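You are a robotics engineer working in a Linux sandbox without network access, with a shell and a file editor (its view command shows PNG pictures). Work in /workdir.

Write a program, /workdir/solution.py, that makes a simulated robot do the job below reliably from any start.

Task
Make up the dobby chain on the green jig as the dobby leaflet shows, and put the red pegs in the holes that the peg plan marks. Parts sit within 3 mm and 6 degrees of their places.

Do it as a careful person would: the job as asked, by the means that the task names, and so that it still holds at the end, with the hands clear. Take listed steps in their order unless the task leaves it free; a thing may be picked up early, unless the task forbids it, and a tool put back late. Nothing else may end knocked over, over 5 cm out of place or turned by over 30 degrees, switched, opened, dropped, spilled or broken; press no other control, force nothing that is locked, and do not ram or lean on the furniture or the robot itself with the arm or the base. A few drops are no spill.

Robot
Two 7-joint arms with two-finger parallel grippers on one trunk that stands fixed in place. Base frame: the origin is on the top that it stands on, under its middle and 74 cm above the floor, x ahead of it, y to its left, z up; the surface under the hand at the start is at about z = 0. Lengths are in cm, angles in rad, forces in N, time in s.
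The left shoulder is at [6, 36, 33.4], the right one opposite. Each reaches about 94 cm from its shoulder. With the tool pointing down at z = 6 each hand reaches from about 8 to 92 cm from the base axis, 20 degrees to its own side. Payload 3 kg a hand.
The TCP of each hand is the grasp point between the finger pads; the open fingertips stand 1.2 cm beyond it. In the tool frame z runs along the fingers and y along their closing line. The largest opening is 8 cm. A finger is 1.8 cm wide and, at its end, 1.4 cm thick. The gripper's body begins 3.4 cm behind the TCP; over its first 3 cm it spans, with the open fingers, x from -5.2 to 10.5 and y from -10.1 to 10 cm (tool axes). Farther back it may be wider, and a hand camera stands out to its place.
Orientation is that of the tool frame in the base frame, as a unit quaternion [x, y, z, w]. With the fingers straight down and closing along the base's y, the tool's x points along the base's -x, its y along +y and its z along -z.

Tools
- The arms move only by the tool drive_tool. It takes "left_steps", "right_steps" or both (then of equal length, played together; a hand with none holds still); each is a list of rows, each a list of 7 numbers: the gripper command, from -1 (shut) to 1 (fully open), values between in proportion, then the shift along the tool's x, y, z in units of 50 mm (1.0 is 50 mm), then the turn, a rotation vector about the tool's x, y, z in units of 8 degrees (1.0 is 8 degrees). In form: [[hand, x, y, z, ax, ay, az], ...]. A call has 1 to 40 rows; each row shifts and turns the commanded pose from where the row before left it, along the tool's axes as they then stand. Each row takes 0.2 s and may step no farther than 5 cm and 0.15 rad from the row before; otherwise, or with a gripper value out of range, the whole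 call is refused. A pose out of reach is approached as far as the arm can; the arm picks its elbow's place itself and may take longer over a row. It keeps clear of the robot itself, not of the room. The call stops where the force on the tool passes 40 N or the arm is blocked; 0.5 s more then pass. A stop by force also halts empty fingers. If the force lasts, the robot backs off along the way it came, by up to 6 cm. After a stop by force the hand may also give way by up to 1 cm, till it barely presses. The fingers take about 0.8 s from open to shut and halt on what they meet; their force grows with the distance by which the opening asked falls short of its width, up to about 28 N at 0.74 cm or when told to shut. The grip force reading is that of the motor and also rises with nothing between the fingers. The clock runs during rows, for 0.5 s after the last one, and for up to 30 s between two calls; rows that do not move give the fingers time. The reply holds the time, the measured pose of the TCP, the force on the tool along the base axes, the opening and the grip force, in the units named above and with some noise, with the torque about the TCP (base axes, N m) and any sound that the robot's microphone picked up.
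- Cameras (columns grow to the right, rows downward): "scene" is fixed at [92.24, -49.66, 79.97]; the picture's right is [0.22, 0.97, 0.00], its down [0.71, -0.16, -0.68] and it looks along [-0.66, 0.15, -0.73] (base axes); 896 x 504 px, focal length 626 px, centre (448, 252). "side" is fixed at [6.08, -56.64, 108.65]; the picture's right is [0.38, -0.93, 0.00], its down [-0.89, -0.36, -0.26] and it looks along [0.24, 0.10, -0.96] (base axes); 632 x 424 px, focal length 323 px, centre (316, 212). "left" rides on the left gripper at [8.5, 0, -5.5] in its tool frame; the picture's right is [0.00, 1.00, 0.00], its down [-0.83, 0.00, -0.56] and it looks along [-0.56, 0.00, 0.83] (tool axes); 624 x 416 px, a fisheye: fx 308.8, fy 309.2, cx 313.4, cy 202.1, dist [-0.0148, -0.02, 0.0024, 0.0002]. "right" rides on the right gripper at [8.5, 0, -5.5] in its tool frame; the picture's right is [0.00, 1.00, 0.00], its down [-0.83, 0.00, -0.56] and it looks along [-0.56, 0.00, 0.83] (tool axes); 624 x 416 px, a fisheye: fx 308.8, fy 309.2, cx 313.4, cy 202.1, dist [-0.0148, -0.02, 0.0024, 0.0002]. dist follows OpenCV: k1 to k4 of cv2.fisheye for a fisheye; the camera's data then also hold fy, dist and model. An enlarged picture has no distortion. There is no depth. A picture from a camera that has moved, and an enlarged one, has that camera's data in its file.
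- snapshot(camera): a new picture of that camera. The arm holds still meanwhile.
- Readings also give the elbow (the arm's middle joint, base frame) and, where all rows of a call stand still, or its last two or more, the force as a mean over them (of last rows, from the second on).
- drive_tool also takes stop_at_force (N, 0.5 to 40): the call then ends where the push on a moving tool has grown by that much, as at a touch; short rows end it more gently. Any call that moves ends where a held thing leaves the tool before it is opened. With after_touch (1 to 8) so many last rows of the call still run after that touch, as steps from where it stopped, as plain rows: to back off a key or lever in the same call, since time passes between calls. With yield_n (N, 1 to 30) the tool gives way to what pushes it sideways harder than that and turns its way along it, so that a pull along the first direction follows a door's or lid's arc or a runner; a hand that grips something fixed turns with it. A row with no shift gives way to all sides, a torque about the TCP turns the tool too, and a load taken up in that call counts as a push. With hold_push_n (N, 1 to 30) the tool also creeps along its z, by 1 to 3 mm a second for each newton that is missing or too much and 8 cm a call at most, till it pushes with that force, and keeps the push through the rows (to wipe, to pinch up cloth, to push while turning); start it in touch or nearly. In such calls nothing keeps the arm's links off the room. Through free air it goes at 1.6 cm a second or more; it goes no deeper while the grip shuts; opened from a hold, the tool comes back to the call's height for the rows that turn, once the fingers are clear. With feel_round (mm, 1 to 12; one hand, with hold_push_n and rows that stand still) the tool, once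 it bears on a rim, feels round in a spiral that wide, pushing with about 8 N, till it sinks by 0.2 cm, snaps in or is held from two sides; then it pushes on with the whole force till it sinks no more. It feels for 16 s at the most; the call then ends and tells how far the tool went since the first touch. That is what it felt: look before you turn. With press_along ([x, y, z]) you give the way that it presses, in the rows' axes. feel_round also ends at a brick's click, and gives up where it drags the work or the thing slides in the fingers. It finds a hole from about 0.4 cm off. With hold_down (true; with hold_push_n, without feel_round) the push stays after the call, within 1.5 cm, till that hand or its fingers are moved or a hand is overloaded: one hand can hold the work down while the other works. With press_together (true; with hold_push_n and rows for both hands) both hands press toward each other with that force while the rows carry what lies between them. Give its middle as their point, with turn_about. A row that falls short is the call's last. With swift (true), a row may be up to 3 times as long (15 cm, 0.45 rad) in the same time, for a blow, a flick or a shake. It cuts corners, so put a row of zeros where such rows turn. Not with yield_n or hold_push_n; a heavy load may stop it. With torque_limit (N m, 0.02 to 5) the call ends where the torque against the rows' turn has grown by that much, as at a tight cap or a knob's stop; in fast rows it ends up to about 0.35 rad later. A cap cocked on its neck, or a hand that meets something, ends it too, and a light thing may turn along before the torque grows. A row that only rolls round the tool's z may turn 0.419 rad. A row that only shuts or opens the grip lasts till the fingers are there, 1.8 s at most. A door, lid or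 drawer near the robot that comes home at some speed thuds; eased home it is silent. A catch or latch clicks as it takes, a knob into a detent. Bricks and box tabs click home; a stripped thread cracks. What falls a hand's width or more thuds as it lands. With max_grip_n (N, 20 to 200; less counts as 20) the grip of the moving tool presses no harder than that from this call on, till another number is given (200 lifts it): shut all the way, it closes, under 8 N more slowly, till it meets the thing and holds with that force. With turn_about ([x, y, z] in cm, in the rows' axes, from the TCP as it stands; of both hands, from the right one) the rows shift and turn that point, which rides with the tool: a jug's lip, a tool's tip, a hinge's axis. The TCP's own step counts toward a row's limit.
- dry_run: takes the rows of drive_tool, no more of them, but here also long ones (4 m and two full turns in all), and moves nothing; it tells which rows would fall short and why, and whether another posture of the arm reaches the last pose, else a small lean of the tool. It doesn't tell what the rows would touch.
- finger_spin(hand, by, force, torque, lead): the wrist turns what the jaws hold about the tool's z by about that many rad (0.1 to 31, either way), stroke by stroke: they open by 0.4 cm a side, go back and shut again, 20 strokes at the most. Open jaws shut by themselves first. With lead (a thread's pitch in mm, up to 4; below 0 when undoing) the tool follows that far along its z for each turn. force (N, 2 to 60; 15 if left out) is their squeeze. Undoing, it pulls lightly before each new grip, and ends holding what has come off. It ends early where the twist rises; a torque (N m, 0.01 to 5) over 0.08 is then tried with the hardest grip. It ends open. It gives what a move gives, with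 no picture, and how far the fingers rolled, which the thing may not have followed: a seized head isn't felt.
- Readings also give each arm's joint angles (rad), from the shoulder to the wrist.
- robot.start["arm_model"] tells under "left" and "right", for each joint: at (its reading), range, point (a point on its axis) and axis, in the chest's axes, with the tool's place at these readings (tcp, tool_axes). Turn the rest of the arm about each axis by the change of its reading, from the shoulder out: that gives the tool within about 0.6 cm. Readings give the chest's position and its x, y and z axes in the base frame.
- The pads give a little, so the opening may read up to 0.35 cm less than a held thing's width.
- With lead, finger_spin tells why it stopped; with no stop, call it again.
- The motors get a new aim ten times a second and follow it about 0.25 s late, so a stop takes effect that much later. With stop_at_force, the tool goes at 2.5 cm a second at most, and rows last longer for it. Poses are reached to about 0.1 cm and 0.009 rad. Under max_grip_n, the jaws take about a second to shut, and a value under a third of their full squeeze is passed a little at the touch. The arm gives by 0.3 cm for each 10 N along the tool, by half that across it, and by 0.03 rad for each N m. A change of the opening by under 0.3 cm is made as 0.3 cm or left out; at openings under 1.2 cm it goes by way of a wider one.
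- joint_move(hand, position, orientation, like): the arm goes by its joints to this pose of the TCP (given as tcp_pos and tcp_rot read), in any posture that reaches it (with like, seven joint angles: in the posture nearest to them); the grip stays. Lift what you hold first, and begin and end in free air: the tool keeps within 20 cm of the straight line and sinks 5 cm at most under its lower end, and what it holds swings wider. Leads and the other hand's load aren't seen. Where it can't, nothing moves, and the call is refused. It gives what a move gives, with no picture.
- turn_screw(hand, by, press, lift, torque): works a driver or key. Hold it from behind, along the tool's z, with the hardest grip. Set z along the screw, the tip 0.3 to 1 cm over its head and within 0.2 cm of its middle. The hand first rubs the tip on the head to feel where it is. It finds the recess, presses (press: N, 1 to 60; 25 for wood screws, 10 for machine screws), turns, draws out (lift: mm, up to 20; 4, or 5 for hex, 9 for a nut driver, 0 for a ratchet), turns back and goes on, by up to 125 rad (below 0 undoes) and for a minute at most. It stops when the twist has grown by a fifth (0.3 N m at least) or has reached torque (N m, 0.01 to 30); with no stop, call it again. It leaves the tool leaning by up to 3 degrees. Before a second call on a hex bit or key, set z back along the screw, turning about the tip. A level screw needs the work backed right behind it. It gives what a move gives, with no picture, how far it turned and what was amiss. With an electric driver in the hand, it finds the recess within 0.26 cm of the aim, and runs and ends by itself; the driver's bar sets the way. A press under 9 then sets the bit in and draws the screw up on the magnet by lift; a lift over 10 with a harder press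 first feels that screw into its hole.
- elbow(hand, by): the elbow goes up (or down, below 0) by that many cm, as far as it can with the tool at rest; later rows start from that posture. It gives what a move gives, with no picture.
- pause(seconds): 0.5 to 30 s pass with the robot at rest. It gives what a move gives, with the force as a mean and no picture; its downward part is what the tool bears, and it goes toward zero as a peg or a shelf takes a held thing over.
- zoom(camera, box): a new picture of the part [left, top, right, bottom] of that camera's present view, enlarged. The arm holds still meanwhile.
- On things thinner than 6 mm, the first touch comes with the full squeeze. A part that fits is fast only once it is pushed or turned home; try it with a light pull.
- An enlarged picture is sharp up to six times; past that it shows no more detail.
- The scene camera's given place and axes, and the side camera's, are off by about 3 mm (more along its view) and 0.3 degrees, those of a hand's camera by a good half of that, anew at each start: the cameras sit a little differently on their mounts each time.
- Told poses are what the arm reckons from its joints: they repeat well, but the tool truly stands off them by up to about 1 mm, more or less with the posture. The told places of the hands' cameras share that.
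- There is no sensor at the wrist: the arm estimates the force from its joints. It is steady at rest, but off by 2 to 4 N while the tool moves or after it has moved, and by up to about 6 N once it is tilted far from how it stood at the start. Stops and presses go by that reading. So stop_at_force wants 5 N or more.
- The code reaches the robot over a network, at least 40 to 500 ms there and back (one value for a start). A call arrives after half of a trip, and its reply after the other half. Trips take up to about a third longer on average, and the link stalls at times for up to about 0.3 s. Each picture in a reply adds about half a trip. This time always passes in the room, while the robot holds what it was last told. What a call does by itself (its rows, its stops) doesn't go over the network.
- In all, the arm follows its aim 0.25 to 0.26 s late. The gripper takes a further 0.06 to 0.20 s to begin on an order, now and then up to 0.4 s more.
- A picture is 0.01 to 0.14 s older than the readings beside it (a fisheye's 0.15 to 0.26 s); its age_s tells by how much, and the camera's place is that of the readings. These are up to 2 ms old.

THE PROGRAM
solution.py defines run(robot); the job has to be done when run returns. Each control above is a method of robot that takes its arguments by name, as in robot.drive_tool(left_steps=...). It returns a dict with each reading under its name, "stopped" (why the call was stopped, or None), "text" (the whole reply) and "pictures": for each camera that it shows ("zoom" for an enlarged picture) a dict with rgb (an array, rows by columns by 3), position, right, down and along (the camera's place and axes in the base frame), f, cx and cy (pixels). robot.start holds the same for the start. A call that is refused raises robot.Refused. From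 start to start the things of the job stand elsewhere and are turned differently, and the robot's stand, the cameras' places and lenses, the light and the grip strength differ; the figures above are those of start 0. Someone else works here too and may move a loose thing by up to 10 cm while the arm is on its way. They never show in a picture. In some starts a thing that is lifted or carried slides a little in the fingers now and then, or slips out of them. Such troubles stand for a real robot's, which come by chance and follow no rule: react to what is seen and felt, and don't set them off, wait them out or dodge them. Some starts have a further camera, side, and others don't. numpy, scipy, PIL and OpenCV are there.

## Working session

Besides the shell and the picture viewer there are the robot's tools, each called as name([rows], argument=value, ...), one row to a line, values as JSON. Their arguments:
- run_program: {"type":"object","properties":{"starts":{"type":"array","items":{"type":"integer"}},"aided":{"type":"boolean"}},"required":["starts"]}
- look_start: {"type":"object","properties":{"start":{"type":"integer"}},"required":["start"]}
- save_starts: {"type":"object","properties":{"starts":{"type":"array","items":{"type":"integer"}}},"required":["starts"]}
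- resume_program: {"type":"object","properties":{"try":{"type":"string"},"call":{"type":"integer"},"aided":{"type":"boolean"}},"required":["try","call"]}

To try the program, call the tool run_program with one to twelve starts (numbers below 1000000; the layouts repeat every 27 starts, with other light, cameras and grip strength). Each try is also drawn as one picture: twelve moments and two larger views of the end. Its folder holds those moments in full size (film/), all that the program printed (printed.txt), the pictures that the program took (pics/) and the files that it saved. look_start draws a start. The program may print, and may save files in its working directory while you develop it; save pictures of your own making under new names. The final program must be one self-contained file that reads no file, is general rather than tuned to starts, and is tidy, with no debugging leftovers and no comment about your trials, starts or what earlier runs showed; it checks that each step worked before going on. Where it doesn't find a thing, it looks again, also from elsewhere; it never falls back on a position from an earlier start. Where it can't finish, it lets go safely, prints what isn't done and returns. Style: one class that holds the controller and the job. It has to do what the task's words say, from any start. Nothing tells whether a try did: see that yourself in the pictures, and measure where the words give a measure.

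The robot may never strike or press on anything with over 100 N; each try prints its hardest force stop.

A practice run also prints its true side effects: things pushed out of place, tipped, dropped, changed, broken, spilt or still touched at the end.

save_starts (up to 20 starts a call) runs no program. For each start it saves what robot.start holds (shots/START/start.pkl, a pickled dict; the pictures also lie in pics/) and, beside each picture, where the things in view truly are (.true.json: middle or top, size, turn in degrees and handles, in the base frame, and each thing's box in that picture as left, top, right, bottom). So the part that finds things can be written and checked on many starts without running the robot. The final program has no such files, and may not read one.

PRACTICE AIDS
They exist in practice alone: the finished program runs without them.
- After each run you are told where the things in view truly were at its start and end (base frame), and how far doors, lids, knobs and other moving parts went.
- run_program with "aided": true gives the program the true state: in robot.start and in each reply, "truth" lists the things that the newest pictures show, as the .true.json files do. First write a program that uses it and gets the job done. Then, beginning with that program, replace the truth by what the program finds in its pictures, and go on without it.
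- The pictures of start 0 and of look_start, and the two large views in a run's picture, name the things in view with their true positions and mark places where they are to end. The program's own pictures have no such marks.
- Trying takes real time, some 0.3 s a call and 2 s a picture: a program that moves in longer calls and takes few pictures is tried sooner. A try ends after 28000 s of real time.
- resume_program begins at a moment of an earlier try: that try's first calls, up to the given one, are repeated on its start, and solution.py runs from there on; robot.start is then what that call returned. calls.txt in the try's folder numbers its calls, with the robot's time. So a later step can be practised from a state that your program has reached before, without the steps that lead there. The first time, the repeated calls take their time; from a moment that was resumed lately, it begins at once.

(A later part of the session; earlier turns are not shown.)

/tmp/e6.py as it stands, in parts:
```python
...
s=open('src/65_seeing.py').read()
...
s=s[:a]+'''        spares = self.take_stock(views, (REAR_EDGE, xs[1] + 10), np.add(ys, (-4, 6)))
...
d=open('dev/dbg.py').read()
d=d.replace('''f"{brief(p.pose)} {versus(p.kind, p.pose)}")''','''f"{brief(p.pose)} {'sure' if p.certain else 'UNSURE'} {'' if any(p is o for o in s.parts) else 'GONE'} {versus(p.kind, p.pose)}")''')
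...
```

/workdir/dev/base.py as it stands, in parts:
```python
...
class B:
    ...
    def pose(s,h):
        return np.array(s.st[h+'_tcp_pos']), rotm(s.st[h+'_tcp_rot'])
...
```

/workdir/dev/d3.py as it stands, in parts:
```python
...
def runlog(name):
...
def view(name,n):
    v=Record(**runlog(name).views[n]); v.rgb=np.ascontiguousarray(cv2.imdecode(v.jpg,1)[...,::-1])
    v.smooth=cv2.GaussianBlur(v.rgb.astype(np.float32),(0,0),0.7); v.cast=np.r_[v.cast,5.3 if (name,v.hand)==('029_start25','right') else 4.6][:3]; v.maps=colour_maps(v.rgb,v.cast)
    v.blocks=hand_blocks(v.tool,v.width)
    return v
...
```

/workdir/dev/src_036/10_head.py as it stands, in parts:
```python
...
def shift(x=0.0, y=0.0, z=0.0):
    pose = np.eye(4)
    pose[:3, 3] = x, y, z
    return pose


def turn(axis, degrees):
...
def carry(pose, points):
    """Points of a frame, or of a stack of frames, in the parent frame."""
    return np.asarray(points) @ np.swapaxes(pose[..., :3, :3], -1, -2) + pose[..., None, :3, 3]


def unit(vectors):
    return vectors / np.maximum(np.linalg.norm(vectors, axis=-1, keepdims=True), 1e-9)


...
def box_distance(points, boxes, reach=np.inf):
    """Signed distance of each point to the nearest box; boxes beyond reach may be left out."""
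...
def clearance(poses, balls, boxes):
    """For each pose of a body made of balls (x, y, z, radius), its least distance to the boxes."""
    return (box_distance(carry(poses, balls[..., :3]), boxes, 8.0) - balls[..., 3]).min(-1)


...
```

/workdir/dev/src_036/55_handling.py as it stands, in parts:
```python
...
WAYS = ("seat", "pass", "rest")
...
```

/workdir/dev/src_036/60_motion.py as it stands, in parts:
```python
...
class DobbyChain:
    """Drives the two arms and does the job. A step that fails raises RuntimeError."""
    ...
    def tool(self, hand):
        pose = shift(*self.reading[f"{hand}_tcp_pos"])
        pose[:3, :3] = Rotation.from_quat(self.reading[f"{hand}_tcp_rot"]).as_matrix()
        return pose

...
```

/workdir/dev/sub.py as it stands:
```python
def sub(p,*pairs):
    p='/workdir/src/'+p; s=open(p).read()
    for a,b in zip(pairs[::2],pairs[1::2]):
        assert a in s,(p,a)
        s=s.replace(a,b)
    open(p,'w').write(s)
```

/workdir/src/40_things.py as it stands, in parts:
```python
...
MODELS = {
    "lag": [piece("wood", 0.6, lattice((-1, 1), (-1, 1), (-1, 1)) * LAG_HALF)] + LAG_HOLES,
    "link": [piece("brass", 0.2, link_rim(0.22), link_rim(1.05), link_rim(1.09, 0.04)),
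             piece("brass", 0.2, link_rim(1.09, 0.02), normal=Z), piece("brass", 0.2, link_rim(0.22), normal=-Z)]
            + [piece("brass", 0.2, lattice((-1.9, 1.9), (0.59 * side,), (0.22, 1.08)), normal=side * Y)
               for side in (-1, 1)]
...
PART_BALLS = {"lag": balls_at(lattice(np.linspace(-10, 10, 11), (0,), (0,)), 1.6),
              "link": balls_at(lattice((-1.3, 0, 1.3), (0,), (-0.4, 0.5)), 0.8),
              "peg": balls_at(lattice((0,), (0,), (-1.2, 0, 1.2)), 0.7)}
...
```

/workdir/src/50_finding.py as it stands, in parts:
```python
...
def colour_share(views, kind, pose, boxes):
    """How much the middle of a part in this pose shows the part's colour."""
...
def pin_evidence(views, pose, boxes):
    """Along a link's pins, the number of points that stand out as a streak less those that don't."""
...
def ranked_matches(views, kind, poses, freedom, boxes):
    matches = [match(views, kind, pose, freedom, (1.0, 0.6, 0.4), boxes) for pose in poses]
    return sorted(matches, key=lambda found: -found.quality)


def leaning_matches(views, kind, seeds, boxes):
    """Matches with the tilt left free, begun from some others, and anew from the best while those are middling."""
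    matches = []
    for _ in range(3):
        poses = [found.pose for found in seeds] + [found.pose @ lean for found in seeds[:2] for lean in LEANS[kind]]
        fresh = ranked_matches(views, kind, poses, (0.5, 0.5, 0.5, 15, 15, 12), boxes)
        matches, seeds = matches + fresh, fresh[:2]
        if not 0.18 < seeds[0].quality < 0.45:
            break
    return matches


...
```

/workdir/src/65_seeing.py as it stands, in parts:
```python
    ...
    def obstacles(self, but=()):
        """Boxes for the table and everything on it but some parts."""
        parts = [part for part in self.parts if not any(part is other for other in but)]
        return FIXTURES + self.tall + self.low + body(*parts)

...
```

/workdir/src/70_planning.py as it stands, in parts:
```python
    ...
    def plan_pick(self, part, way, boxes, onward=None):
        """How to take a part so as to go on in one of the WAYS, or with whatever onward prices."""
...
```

```bash
cd /workdir && cat > dev/r18.py <<'E'
exec(open('/workdir/dev/d3.py').read())
np.set_printoptions(precision=2,suppress=True,linewidth=200)
name='043_start135'; L=runlog(name)
x=unit(np.array([-0.38,0.31,-0.87])); z=np.array([0.13,0.95,0.28]); z=unit(z-x*(x@z)); P=shift(29.21,-27.02,3.72); P[:3,:3]=np.c_[x,np.cross(z,x),z]
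for ns in((1056,1059,1062),(1294,1297,1300)):
    V=[view(name,n) for n in ns]; d=[s for s in L.states if s['n']>=ns[-1]][0]; c=DobbyChain(Record(start=d['reading'])); vars(c).update(d); c.parts=[p for p in c.parts if p.place or p.kind=='peg']
    boxes=c.obstacles()[1:]
    f=ranked_matches(V,'link',[P],(0.5,0.5,0.5,15,15,12),boxes)[0]; print(f.quality,f.pose[:3,3],f.pose[:3,2],colour_share(V,'link',f.pose,boxes),pin_evidence(V,f.pose,boxes),clearance(f.pose,PART_BALLS['link'],boxes),box_distance(carry(f.pose,np.vstack([e.corners for e in MODELS['link']])),boxes).min())
part=Record(kind='link',pose=P,place=None,certain=True); c.parts.append(part)
import time
for way in WAYS:
    t=time.time(); c.known={}; s=c.plan_pick(part,way,c.obstacles(but=[part])); print(way,s and (s.hand,s.grasp.width,s.gap,s.tool[:3,3],s.tool[:3,2]),time.time()-t)
E
python3 dev/r18.py
```

```text
0.5101464300284217 [ 29.22 -27.     3.79] [0.13 0.95 0.28] 0.9842020173006703 4.6088066 -0.156969391389976 -0.04358268494882456
0.5468259256720502 [ 29.21 -27.02   3.79] [0.14 0.95 0.28] 0.9901262177235126 1.4020033 -0.1792405086884158 -0.062078600751515944
seat None 0.5980563163757324
pass ('left', np.float64(1.15), np.float64(0.8849187519660812), array([ 30.19, -27.1 ,   5.96]), array([-0.38,  0.31, -0.87])) 1.3129565715789795
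rest ('right', np.float64(1.15), np.float64(0.6999490204246701), array([ 29.95, -25.76,   5.44]), array([-0.17, -0.82, -0.55])) 2.4702203273773193
```

```bash
cd /workdir && python3 - <<'E'
exec(open('dev/sub.py').read())
sub('50_finding.py',
'''    """Matches with the tilt left free, begun from some others, and anew from the best while those are middling."""
    matches = []
    for _ in range(3):
''','''    """Matches with the tilt left free, begun from some others, and anew from the best while those gain by it."""
    matches = []
    for _ in range(5):
''',
'''        matches, seeds = matches + fresh, fresh[:2]
        if not 0.18 < seeds[0].quality < 0.45:
            break
''','''        matches += fresh
        if not max(0.18, seeds[0].quality + 0.01) < fresh[0].quality < 0.45:
            break
        seeds = fresh[:2]
''')
E
python3 dev/r17.py 043_start135 1045 1050 1062 1300 | grep -v "^   "
```

```text
1045 3 from [ 28.93 -24.85   2.9 ] -> [ 29.21 -27.02   3.72] x [-0.38  0.31 -0.87] z [0.13 0.95 0.28] True True truth ([29.3, -27.0, 3.6], 73) 7.3s
1050 1 from [  5.81 -43.54   0.59] -> [  5.81 -43.54   0.59] x [0.84 0.55 0.  ] z [ 0.55 -0.84  0.  ] False False truth ([29.3, -27.0, 3.6], 73) 6.0s
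1062 3 from [ 29.5  -26.72   1.6 ] -> [ 29.5  -26.72   1.6 ] x [-0.76  0.65  0.  ] z [0. 0. 1.] False False truth ([29.3, -27.0, 3.6], 73) 8.0s
1300 3 from [ 29.25 -24.59   2.9 ] -> [ 29.71 -26.5    3.54] x [-0.43  0.35 -0.83] z [-0.81  0.26  0.53] False True truth ([29.3, -27.0, 3.6], 73) 8.4s
```

```bash
cd /workdir && cat > dev/r19.py <<'E'
exec(open('/workdir/dev/r18.py').read().split("part=Record")[0].replace("print(f.quality","(f.quality"))
x=unit(np.array([-0.43,0.35,-0.83])); z=np.array([-0.81,0.26,0.53]); z=unit(z-x*(x@z)); Q=shift(29.71,-26.5,3.54); Q[:3,:3]=np.c_[x,np.cross(z,x),z]
for r in range(-180,180,30):
    s=Q@shift(z=.65)@turn('x',r)@shift(z=-.65); f=ranked_matches(V,'link',[s],(0.5,0.5,0.5,15,15,12),boxes)[0]
    print(r,'%.0f'%np.degrees(np.arccos(s[:3,2]@P[:3,2])),s[:3,3],'%.2f'%f.quality,f.pose[:3,3],f.pose[:3,2])
E
python3 dev/r19.py
```

```text
-180 107 [ 28.66 -26.16   4.23] 0.40 [ 28.74 -26.2    4.24] [ 0.83 -0.31 -0.46]
-150 137 [ 28.86 -25.89   4.24] 0.39 [ 29.04 -25.81   4.86] [ 0.34 -0.83 -0.45]
-120 167 [ 29.15 -25.74   4.15] 0.13 [ 29.38 -25.79   4.16] [-0.14 -0.95 -0.28]
-90 163 [ 29.45 -25.75   3.99] 0.13 [ 29.38 -25.79   4.17] [-0.14 -0.95 -0.28]
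-60 133 [ 29.67 -25.91   3.81] 0.45 [ 29.81 -26.19   4.22] [-0.91 -0.19  0.35]
-30 103 [ 29.77 -26.18   3.64] 0.45 [ 29.82 -26.2    4.24] [-0.91 -0.2   0.36]
0 73 [ 29.71 -26.5    3.54] 0.34 [ 29.88 -26.45   3.48] [-0.91 -0.02  0.41]
30 43 [ 29.51 -26.77   3.53] 0.11 [ 29.44 -26.85   4.2 ] [-0.33  0.83  0.46]
60 13 [ 29.22 -26.92   3.62] 0.55 [ 29.21 -27.02   3.79] [0.13 0.95 0.28]
90 17 [ 28.92 -26.92   3.77] 0.55 [ 29.21 -27.02   3.78] [0.14 0.95 0.28]
120 47 [ 28.7  -26.75   3.96] 0.11 [ 28.62 -26.45   4.69] [ 0.91  0.21 -0.34]
150 77 [ 28.6  -26.48   4.12] 0.41 [ 28.7  -26.49   4.02] [ 0.91  0.05 -0.4 ]
```

```bash
cd /workdir && ls src dev && wc -l src/*.py && awk 'length>120' src/*.py | head && cat dev/build.sh
```

```text
dev:
aim.py
base.py
build.sh
c1.py
c2.py
c3.py
c4.py
c5.py
cam.py
d3.py
data.py
data2.py
dbg.py
dry.pkl
dry2.pkl
e1.py
e2.py
ends.py
ev.sh
exp_dry.py
exp_finger.py
exp_jm.py
exp_jm2.py
exp_survey.py
fixed.pkl
g1.py
g2.py
g3.py
g4.py
h1.py
h2.py
h3.py
held.pkl
heldpeg.pkl
i1.py
i2.py
i3.py
i4.py
j1.py
j2.py
j3.py
jigfix.py
k1.py
k2.py
k3.py
kin.py
lg.sh
lst.py
m.py
mkres.py
mock.py
n1.py
n2.py
o1.py
o1.txt
o10.py
o2.py
o2.txt
o3.py
o4.py
o5.py
o6.py
o7.py
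o8.py
o9.py
p1.py
p10.py
p11.py
p2.py
p3.py
p4.py
p5.py
p6.py
p7.py
p8.py
p9.py
pics.py
pin.pkl
pin.py
pin2.py
plain.py
plain_037.py
q1.py
q10.py
q11.py
q12.py
q2.py
q3.py
q4.py
q5.py
q6.py
q7.py
q8.py
q9.py
r1.py
r10.py
r11.py
r12.py
r13.py
r14.py
r15.py
r16.py
r17.py
r18.py
r19.py
r2.py
r3.py
r4.py
r5.py
r6.py
r7.py
r8.py
r9.py
rays.py
res.py
s1.py
sh.py
short.py
sph.py
sph2.py
src_023
src_028
src_033
src_035
src_036
state0.pkl
state1.pkl
state11.pkl
state13.pkl
state15.pkl
state16.pkl
state17.pkl
state21.pkl
state22.pkl
state4.pkl
state6.pkl
state9.pkl
sub.py
t1.py
u1.py
u2.py
v.png
v2.png
w1.py
x1.py
x2.py

src:
10_head.py
20_robot.py
30_camera.py
40_things.py
50_finding.py
55_handling.py
60_motion.py
65_seeing.py
70_planning.py
80_job.py
   113 src/10_head.py
   234 src/20_robot.py
   127 src/30_camera.py
   197 src/40_things.py
   339 src/50_finding.py
   245 src/55_handling.py
   184 src/60_motion.py
   204 src/65_seeing.py
   207 src/70_planning.py
   383 src/80_job.py
  2233 total
#!/bin/bash
cd /workdir; cat src/*.py "$@" > solution.py
```

```bash
cd /workdir && cat src/80_job.py
```

```text
    # ------------------------------------------------------------ handling a part

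    def holds(self, hand):
        return self.load[hand] is not None and self.width(hand) > 0.5

    def must(self, hand, goal, step=2.5, **guard):
        if not self.line(hand, goal, step, **guard):
            raise RuntimeError(f"the {hand} hand was stopped on its way")

    def approach(self, hand, over, step=2.5, **guard):
        """Go to a pose over the work and note the way back."""
        self.way_out[hand] = [self.tool(hand)]
        self.must(hand, over, step, **guard)
        self.way_out[hand].insert(0, over)

    def back_off(self, hand):
        """Leave the work along the way that the hand came."""
        while self.way_out[hand]:
            self.line(hand, self.way_out[hand].pop(0), 1.5)

    def grip(self, hand, kind, pose, width):
        """Shut the fingers on a part that is believed to be at this pose."""
        self.set_fingers(hand, 0.0)
        if not -0.25 < self.width(hand) - width < 0.35:
            found = self.width(hand)
            self.set_fingers(hand, min(max(found, width) + 0.6, 8.0))
            raise RuntimeError(f"the {hand} hand closed on {found:.1f} cm instead of a {kind}")
        self.load[hand] = Record(kind=kind, pose=inverse(pose) @ self.tool(hand), width=width, penalty=0.0)

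    def release(self, hand, slack):
        self.set_fingers(hand, min(self.width(hand) + slack, 8.0))
        self.load[hand] = None

    def held(self, hand):
        return self.tool(hand) @ inverse(self.load[hand].pose)

    def gauge(self, hand, view=None):
        """Check that the part is still held, and measure in a picture how it sits in the fingers."""
        load = self.load[hand]
        if view is None:
            view = self.picture(hand, *(() if load.kind == "lag" else (self.held(hand)[:3, 3], 3.5)))
        if not self.holds(hand):
            raise RuntimeError(f"a {load.kind} slipped out of the {hand} hand")
        found = held_part(view, self.tool(hand), load)
        if found is not None:
            load.pose = inverse(found) @ self.tool(hand)

    def pick(self, part, stance):
        hand, kind = stance.hand, part.kind
        self.travel(hand, stance.posture)
        self.open_wide(hand)
        view = self.picture(hand, *(() if kind == "lag" else (part.pose[:3, 3], 5)))
        found = match([view], kind, part.pose, (0.4, 0.4, 0, 0, 0, 5), (0.8, 0.3, 0.15), self.obstacles(but=[part])[1:])
        if found.quality < (0.17 if kind == "link" else 0.3):
            raise RuntimeError(f"a {kind} is no longer where it was seen")
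        moved_by = found.pose @ inverse(part.pose)
        tool, over = moved_by @ stance.tool, moved_by @ stance.over
        self.set_fingers(hand, stance.opening + stance.gap)
        self.approach(hand, over)
        self.must(hand, tool, 0.4, stop_at_force=8)
        self.grip(hand, kind, tool @ stance.skew @ inverse(tool) @ found.pose, stance.grasp.width)
        self.forget(part)
        self.back_off(hand)
        self.gauge(hand)

    def push(self, part, stance):
        """Draw a part along with a fingertip or the held lag, pressing lightly where that has come down on it."""
        hand = stance.hand
        self.setbacks.insert(0, (hand, stance.tool))
        self.travel(hand, stance.posture)
        if self.load[hand]:
            self.gauge(hand)
        else:
            self.open_wide(hand)
        self.approach(hand, stance.over, 1.5, stop_at_force=10)
        self.line(hand, stance.tool, 0.2, stop_at_force=6)
        start = shift(z=-0.12 * bool(self.reading["stopped"])) @ self.tool(hand)
        self.line(hand, start)
        self.line(hand, shift(*stance.draw) @ start, 0.4, stop_at_force=12)
        self.way_out[hand][0] = shift(z=3.8) @ self.tool(hand)
        self.back_off(hand)
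        part.pose, part.certain = shift(*0.6 * stance.draw) @ part.pose, False
        if self.load[hand]:
            self.rest(hand)
        self.inspect(part, 2 + 0.55 * np.linalg.norm(stance.draw))

    def hand_over(self, giver, meeting):
        taker, load = OTHER[giver], self.load[giver]
        self.travel(giver, meeting.offer)
        planned = self.held(giver)
        self.gauge(giver)
        way, spin = difference(planned, self.held(giver))
        if np.linalg.norm(way) > 0.5 or np.linalg.norm(spin) > 0.2:
            return giver
        self.set_fingers(taker, meeting.grasp.width + 1.2)
        self.travel(taker, meeting.wait, alone=False)
        tool = self.held(giver) @ meeting.grasp.pose
        self.way_out[taker] = [tool @ shift(z=-STAND_OFF)]
        self.must(taker, tool @ shift(z=-3))
        self.must(taker, tool, 0.4, stop_at_force=8)
        self.grip(taker, load.kind, self.held(giver), meeting.grasp.width)
        self.way_out[taker], self.way_out[giver] = [], [self.tool(giver) @ shift(z=-STAND_OFF)]
        self.release(giver, 1.0)
        self.back_off(giver)
        self.travel(giver, PARKED, alone=False)
        self.gauge(taker)
        return taker

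    def sight(self, hand, place, target):
        """Where the held part has to end, from one picture of it and of its place.

        The target stands as it is where the picture shows too little of the holes.
        """
        kind = place.kind
        view = self.picture(hand, *(() if kind == "lag" else ((self.held(hand) + target)[:3, 3] / 2, 5.5)))
        self.gauge(hand, view)
        boxes = body(*[part for part in self.parts if part.kind != "lag"]) + moved(self.held(hand), BODIES[kind])
        planned, seen = [], []
        for slot, spot in place.holes:
            lag = fit([view], slot, LAG_TOP, (0.3, 0.3, 0.1, 0, 0, 0.4), (0.9, 0.4, 0.2, 0.08), boxes)
            if lag.count > 40 and lag.quality < 0.2:
                raise RuntimeError("a lag is not to be seen in its slot")
            if lag.count > 20 and lag.quality > 0.35:
                planned.append(carry(slot, [spot])[0])
                seen.append(carry(lag.pose, [spot])[0])
        if seen:
            yaw = np.arcsin(np.cross(unit(planned[-1] - planned[0]), unit(seen[-1] - seen[0]))[2])
            target = shift(*np.mean(seen, 0) - np.mean(planned, 0)) @ place.pose @ turn("z", np.degrees(yaw))
        return aligned(kind, target, self.held(hand))

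    def insert(self, hand, stance):
        place, load = stance.place, self.load[hand]
        kind, depth = place.kind, SEAT_DEPTH[place.kind]
        self.travel(hand, stance.posture)
        target = self.sight(hand, place, place.pose)
        way, spin = difference(stance.tool, target @ load.pose)
        if np.linalg.norm(way) > 0.8 or np.linalg.norm(spin) > 0.2:
            return False
        self.approach(hand, shift(z=3.8) @ target @ load.pose)
        for _ in range(3):
            self.must(hand, shift(z=depth + 0.6) @ target @ load.pose, 0.5, stop_at_force=10)
            target = self.sight(hand, place, target)
            self.line(hand, shift(z=depth + 0.2) @ target @ load.pose, 0.2, stop_at_force=8)
            self.line(hand, shift(z=-0.3) @ target @ load.pose, 0.2, stop_at_force=8)
            if self.held(hand)[2, 3] - target[2, 3] > 0.4 * depth:
                self.call("drive_tool", **{f"{hand}_steps": [[-1, 0, 0, 0, 0, 0, 0]] * 4}, hold_push_n=8, feel_round=4,
                          press_along=(-self.tool(hand)[2, :3]).tolist())
            if self.held(hand)[2, 3] - target[2, 3] < 0.4 * depth:
                break
        else:
            raise RuntimeError(f"a {kind} would not go into its place")
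        self.way_out[hand][0] = shift(z=3.8) @ self.tool(hand)
        self.release(hand, 0.4 if kind == "lag" else 0.55)
        self.back_off(hand)
        self.set_fingers(hand, 8.0)
        views, boxes = [self.picture(hand, *(() if kind == "lag" else (target[:3, 3], 4)))], self.obstacles()[1:]
        found = match(views, kind, target, (0.15, 0.15, 0.15, 0, 0, 1), (0.6, 0.25, 0.12), boxes)
        sure = found.quality > 0.32 and sits_in(place, found.pose) and not toppled(views, kind, found.pose, boxes)
        part = Record(kind=kind, pose=place.pose, place=place if sure else None, certain=sure)
        self.parts.append(part)
        if not sure:
            self.inspect(part, 3.0)
        if not part.place:
            raise RuntimeError(f"a {kind} does not sit in its place")
        return True

    def rest(self, hand):
        """Lay the held part on a clear spot of the table and look how it has come to lie."""
        load, stance = self.load[hand], self.choose_rest(hand)
        tips = carry(stance.tool, finger_balls(stance.opening)[:, :3])[:, 2].min()
        self.travel(hand, stance.posture)
        self.approach(hand, stance.over, 1.0, stop_at_force=10)
        self.line(hand, shift(z=max(-0.15, 0.15 - tips)) @ stance.tool, 0.25, stop_at_force=6)
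        pose = settled(load.kind, self.held(hand), self.supports())
        part = Record(kind=load.kind, pose=pose, place=None, certain=False)
        self.release(hand, 1.0)
        self.back_off(hand)
        self.parts.append(part)
        self.inspect(part, 3.0)

    def deliver(self, hand):
        """Seat the held part, by way of the other hand where its grasp won't do, or rest it for a new grasp."""
        for _ in range(5):
            load, self.known = self.load[hand], {}
            seat = self.way_on(hand, load.kind, load, "seat")
            meeting = None if seat else self.way_on(hand, load.kind, load, "pass")
            if meeting:
                hand = self.hand_over(hand, meeting)
            elif not seat:
                break
            elif self.insert(hand, seat):
                return
        self.rest(hand)

    # ------------------------------------------------------------ the job

    def clear_hands(self):
        """Come away from the work and put down whatever the hands hold."""
        for hand in HANDS:
            if self.load[hand] and not self.holds(hand):
                self.release(hand, 1.2)
            self.back_off(hand)
        for hand in HANDS:
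            if self.load[hand]:
                self.rest(hand)

    def let_go(self, hand):
        """The last resort: lower a held part as far as the hand and arm stay clear, and open."""
        start, posture = self.tool(hand), self.posture(hand)
        for tool in between(start, shift(z=-lowest(self.load[hand].kind, self.held(hand))) @ start, 30):
            posture = follow(hand, posture, tool)
            if not (clearance(tool, hand_balls(self.width(hand) + 1), self.obstacles()) > 0
                    and np.isfinite(posture).all() and self.room(hand, posture, PALM_BALLS, close=True) > 0):
                break
            self.way_out[hand] = [tool, start]
        if self.way_out[hand]:
            self.line(hand, self.way_out[hand].pop(0), 0.3, stop_at_force=6)
        self.release(hand, 1.0)

    def prepare(self):
        for hand in HANDS:
            tool = self.tool(hand)
            if tool[0, 3] > 30 and tool[2, 3] < 38 and not self.cast:
                self.line(hand, shift(-4, 0, 42 - tool[2, 3]) @ tool, 4)
        for hand in reversed(HANDS):
            if hand not in self.cast:
                self.calibrate(hand)
        self.jig = self.locate_jig()

    def move(self, part, stance, finish):
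        """Pick a part and finish with it; a grasp that comes to grief is shunned from then on."""
        self.setbacks.append((stance.hand, stance.tool))
        part.certain = False
        self.pick(part, stance)
        finish(stance.hand)
        self.setbacks.pop()

    def set_aside(self, part):
        """Move a part to a clear spot of the table; tells whether it could be taken hold of."""
        self.known = {}
        stance = self.plan_pick(part, "rest", self.obstacles(but=[part]))
        if stance:
            self.move(part, stance, self.rest)
        return stance is not None

    def nudge(self, part, on_top):
        """Draw a part out with a fingertip; tells whether there was a way to."""
        if on_top and part.kind == "link" and part.pose[2, 2] < -0.5:
            return False
        boxes = self.obstacles(but=[part])
        stance = self.cheapest(HANDS, part.kind, nudge_options(part.kind, part.pose, boxes, on_top), boxes)
        if stance:
            self.push(part, stance)
        return stance is not None

    def take_out(self, part, within):
        """Take a lag near a part out of the chain again; tells whether that was done."""
        stack = self.lightest_stack(part, within)
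        return bool(stack) and all(self.set_aside(other) for other in stack)

    def rake(self, part):
        """Sweep a part out with the end of a lag, if need be one from the chain; tells whether that was done."""
        def onward(hand, grasp):
            return self.plan_rake(hand, grasp, part, strokes)

        def sweep_out(hand):
            stance = onward(hand, self.load[hand])
            if not stance:
                raise RuntimeError("the lag is held in a way that won't do for raking")
            self.push(part, stance)

        small = [other for other in self.loose("link", "peg") if other is not part]
        strokes = rake_strokes(part.kind, part.pose, self.obstacles(but=self.loose(*KINDS)),
                               body(*small))
        if part.kind == "lag" or not strokes or not any(onward(*pair) for pair in product(HANDS, RAKE_GRASPS)):
            return False
        if not self.loose("lag"):
            self.take_out(part, np.inf)
        for lag in self.loose("lag"):
            stance = self.plan_pick(lag, "rest", self.obstacles(but=[lag]), onward)
            if stance:
                self.move(lag, stance, sweep_out)
                return True
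        return False

    def loosen(self, part):
        """Clear the ground round a part that is hard to reach and try one remedy; tells whether there was one.

        A remedy that has brought no gain at this spot lets the others go first.
        """
        def times_in_vain(name):
            return sum(tried == name and np.linalg.norm((pose - part.pose)[:2, 3]) < 3 for tried, pose in self.in_vain)

        remedies = {"push": lambda: self.nudge(part, False), "drag": lambda: self.nudge(part, True),
                    "rake": lambda: self.rake(part), "make room": lambda: self.take_out(part, 2)}
        for other in self.loose("link", "peg"):
            if other is not part and clearance(other.pose, PART_BALLS[other.kind], body(part)) < 3.5:
                self.set_aside(other)
        for name in sorted(remedies, key=times_in_vain):
            before = self.leeway_of(part)
            self.in_vain.append((name, part.pose))
            if remedies[name]():
                if not any(other is part for other in self.parts):
                    raise RuntimeError(f"a {part.kind} got out of sight")
                if self.leeway_of(part) > before + 0.2:
                    self.in_vain.pop()
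                return True
        return False

    def dislodge(self, part, needed=lambda part: True):
        """Set a part aside, loosening it first for as long as that is needed; tells whether that worked."""
        for _ in range(9):
            if not needed(part) or self.set_aside(part):
                return True
            if not self.loosen(part):
                break
        return False

    def make_chain(self):
        """Fill the open places in the leaflet's order: lags, links, pegs."""
        for part in self.loose(*KINDS):
            if part.certain and self.failures(part) % 3 == 2:
                self.setbacks.append((None, part.pose))
                self.loosen(part)
            if part.certain:
                self.dislodge(part, self.stranded)
        for _ in range(2 * sum(self.missing().values()) + 2):
            if not self.missing():
                break
            kind = next(iter(self.missing()))
            if not self.loose(kind):
                raise RuntimeError(f"no loose {kind} is to be seen")
            plan = self.next_pick(kind)
            if plan:
                (part, stance), before = plan, self.missing()
                self.move(part, stance, self.deliver)
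                if self.missing() == before:
                    self.let_downs.append(stance.grasp)
            elif not any(self.dislodge(part) for part in self.loose(kind)):
                raise RuntimeError(f"no way was found to take hold of a {kind}")

    def missing(self):
        return {kind: len(self.open_places(kind)) for kind in KINDS if self.open_places(kind)}

    def work(self):
        """Survey and build in turns, till a survey finds the chain complete or nothing helps."""
        troubles = RuntimeError, ValueError, self.robot.Refused
        fewest, patience = np.inf, 0
        while patience < 8:
            patience += 1
            try:
                self.clear_hands()
                if self.jig is None:
                    self.prepare()
                self.survey(8 if self.places and len(self.parts) < len(self.places) else 0)
                if not self.missing():
                    break
                if sum(self.missing().values()) < fewest:
                    fewest, patience = sum(self.missing().values()), 0
                self.make_chain()
            except troubles as trouble:
                print(f"Setback: {trouble}.")
        for last in (False, True):
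            try:
                for hand in HANDS:
                    if last and self.load[hand]:
                        self.let_go(hand)
                self.clear_hands()
                for hand in (self.active, OTHER[self.active]):
                    self.travel(hand, PARKED, alone=False)
                break
            except troubles as trouble:
                print(f"Setback while parking: {trouble}.")
        if not self.places:
            print("Not done: the chain was not begun.")
        elif self.missing():
            print("Not done, still to be placed:", ", ".join(f"{n} {kind}(s)" for kind, n in self.missing().items()))
        else:
            print("The chain is made up and pegged.")


def run(robot):
    DobbyChain(robot).work()
```

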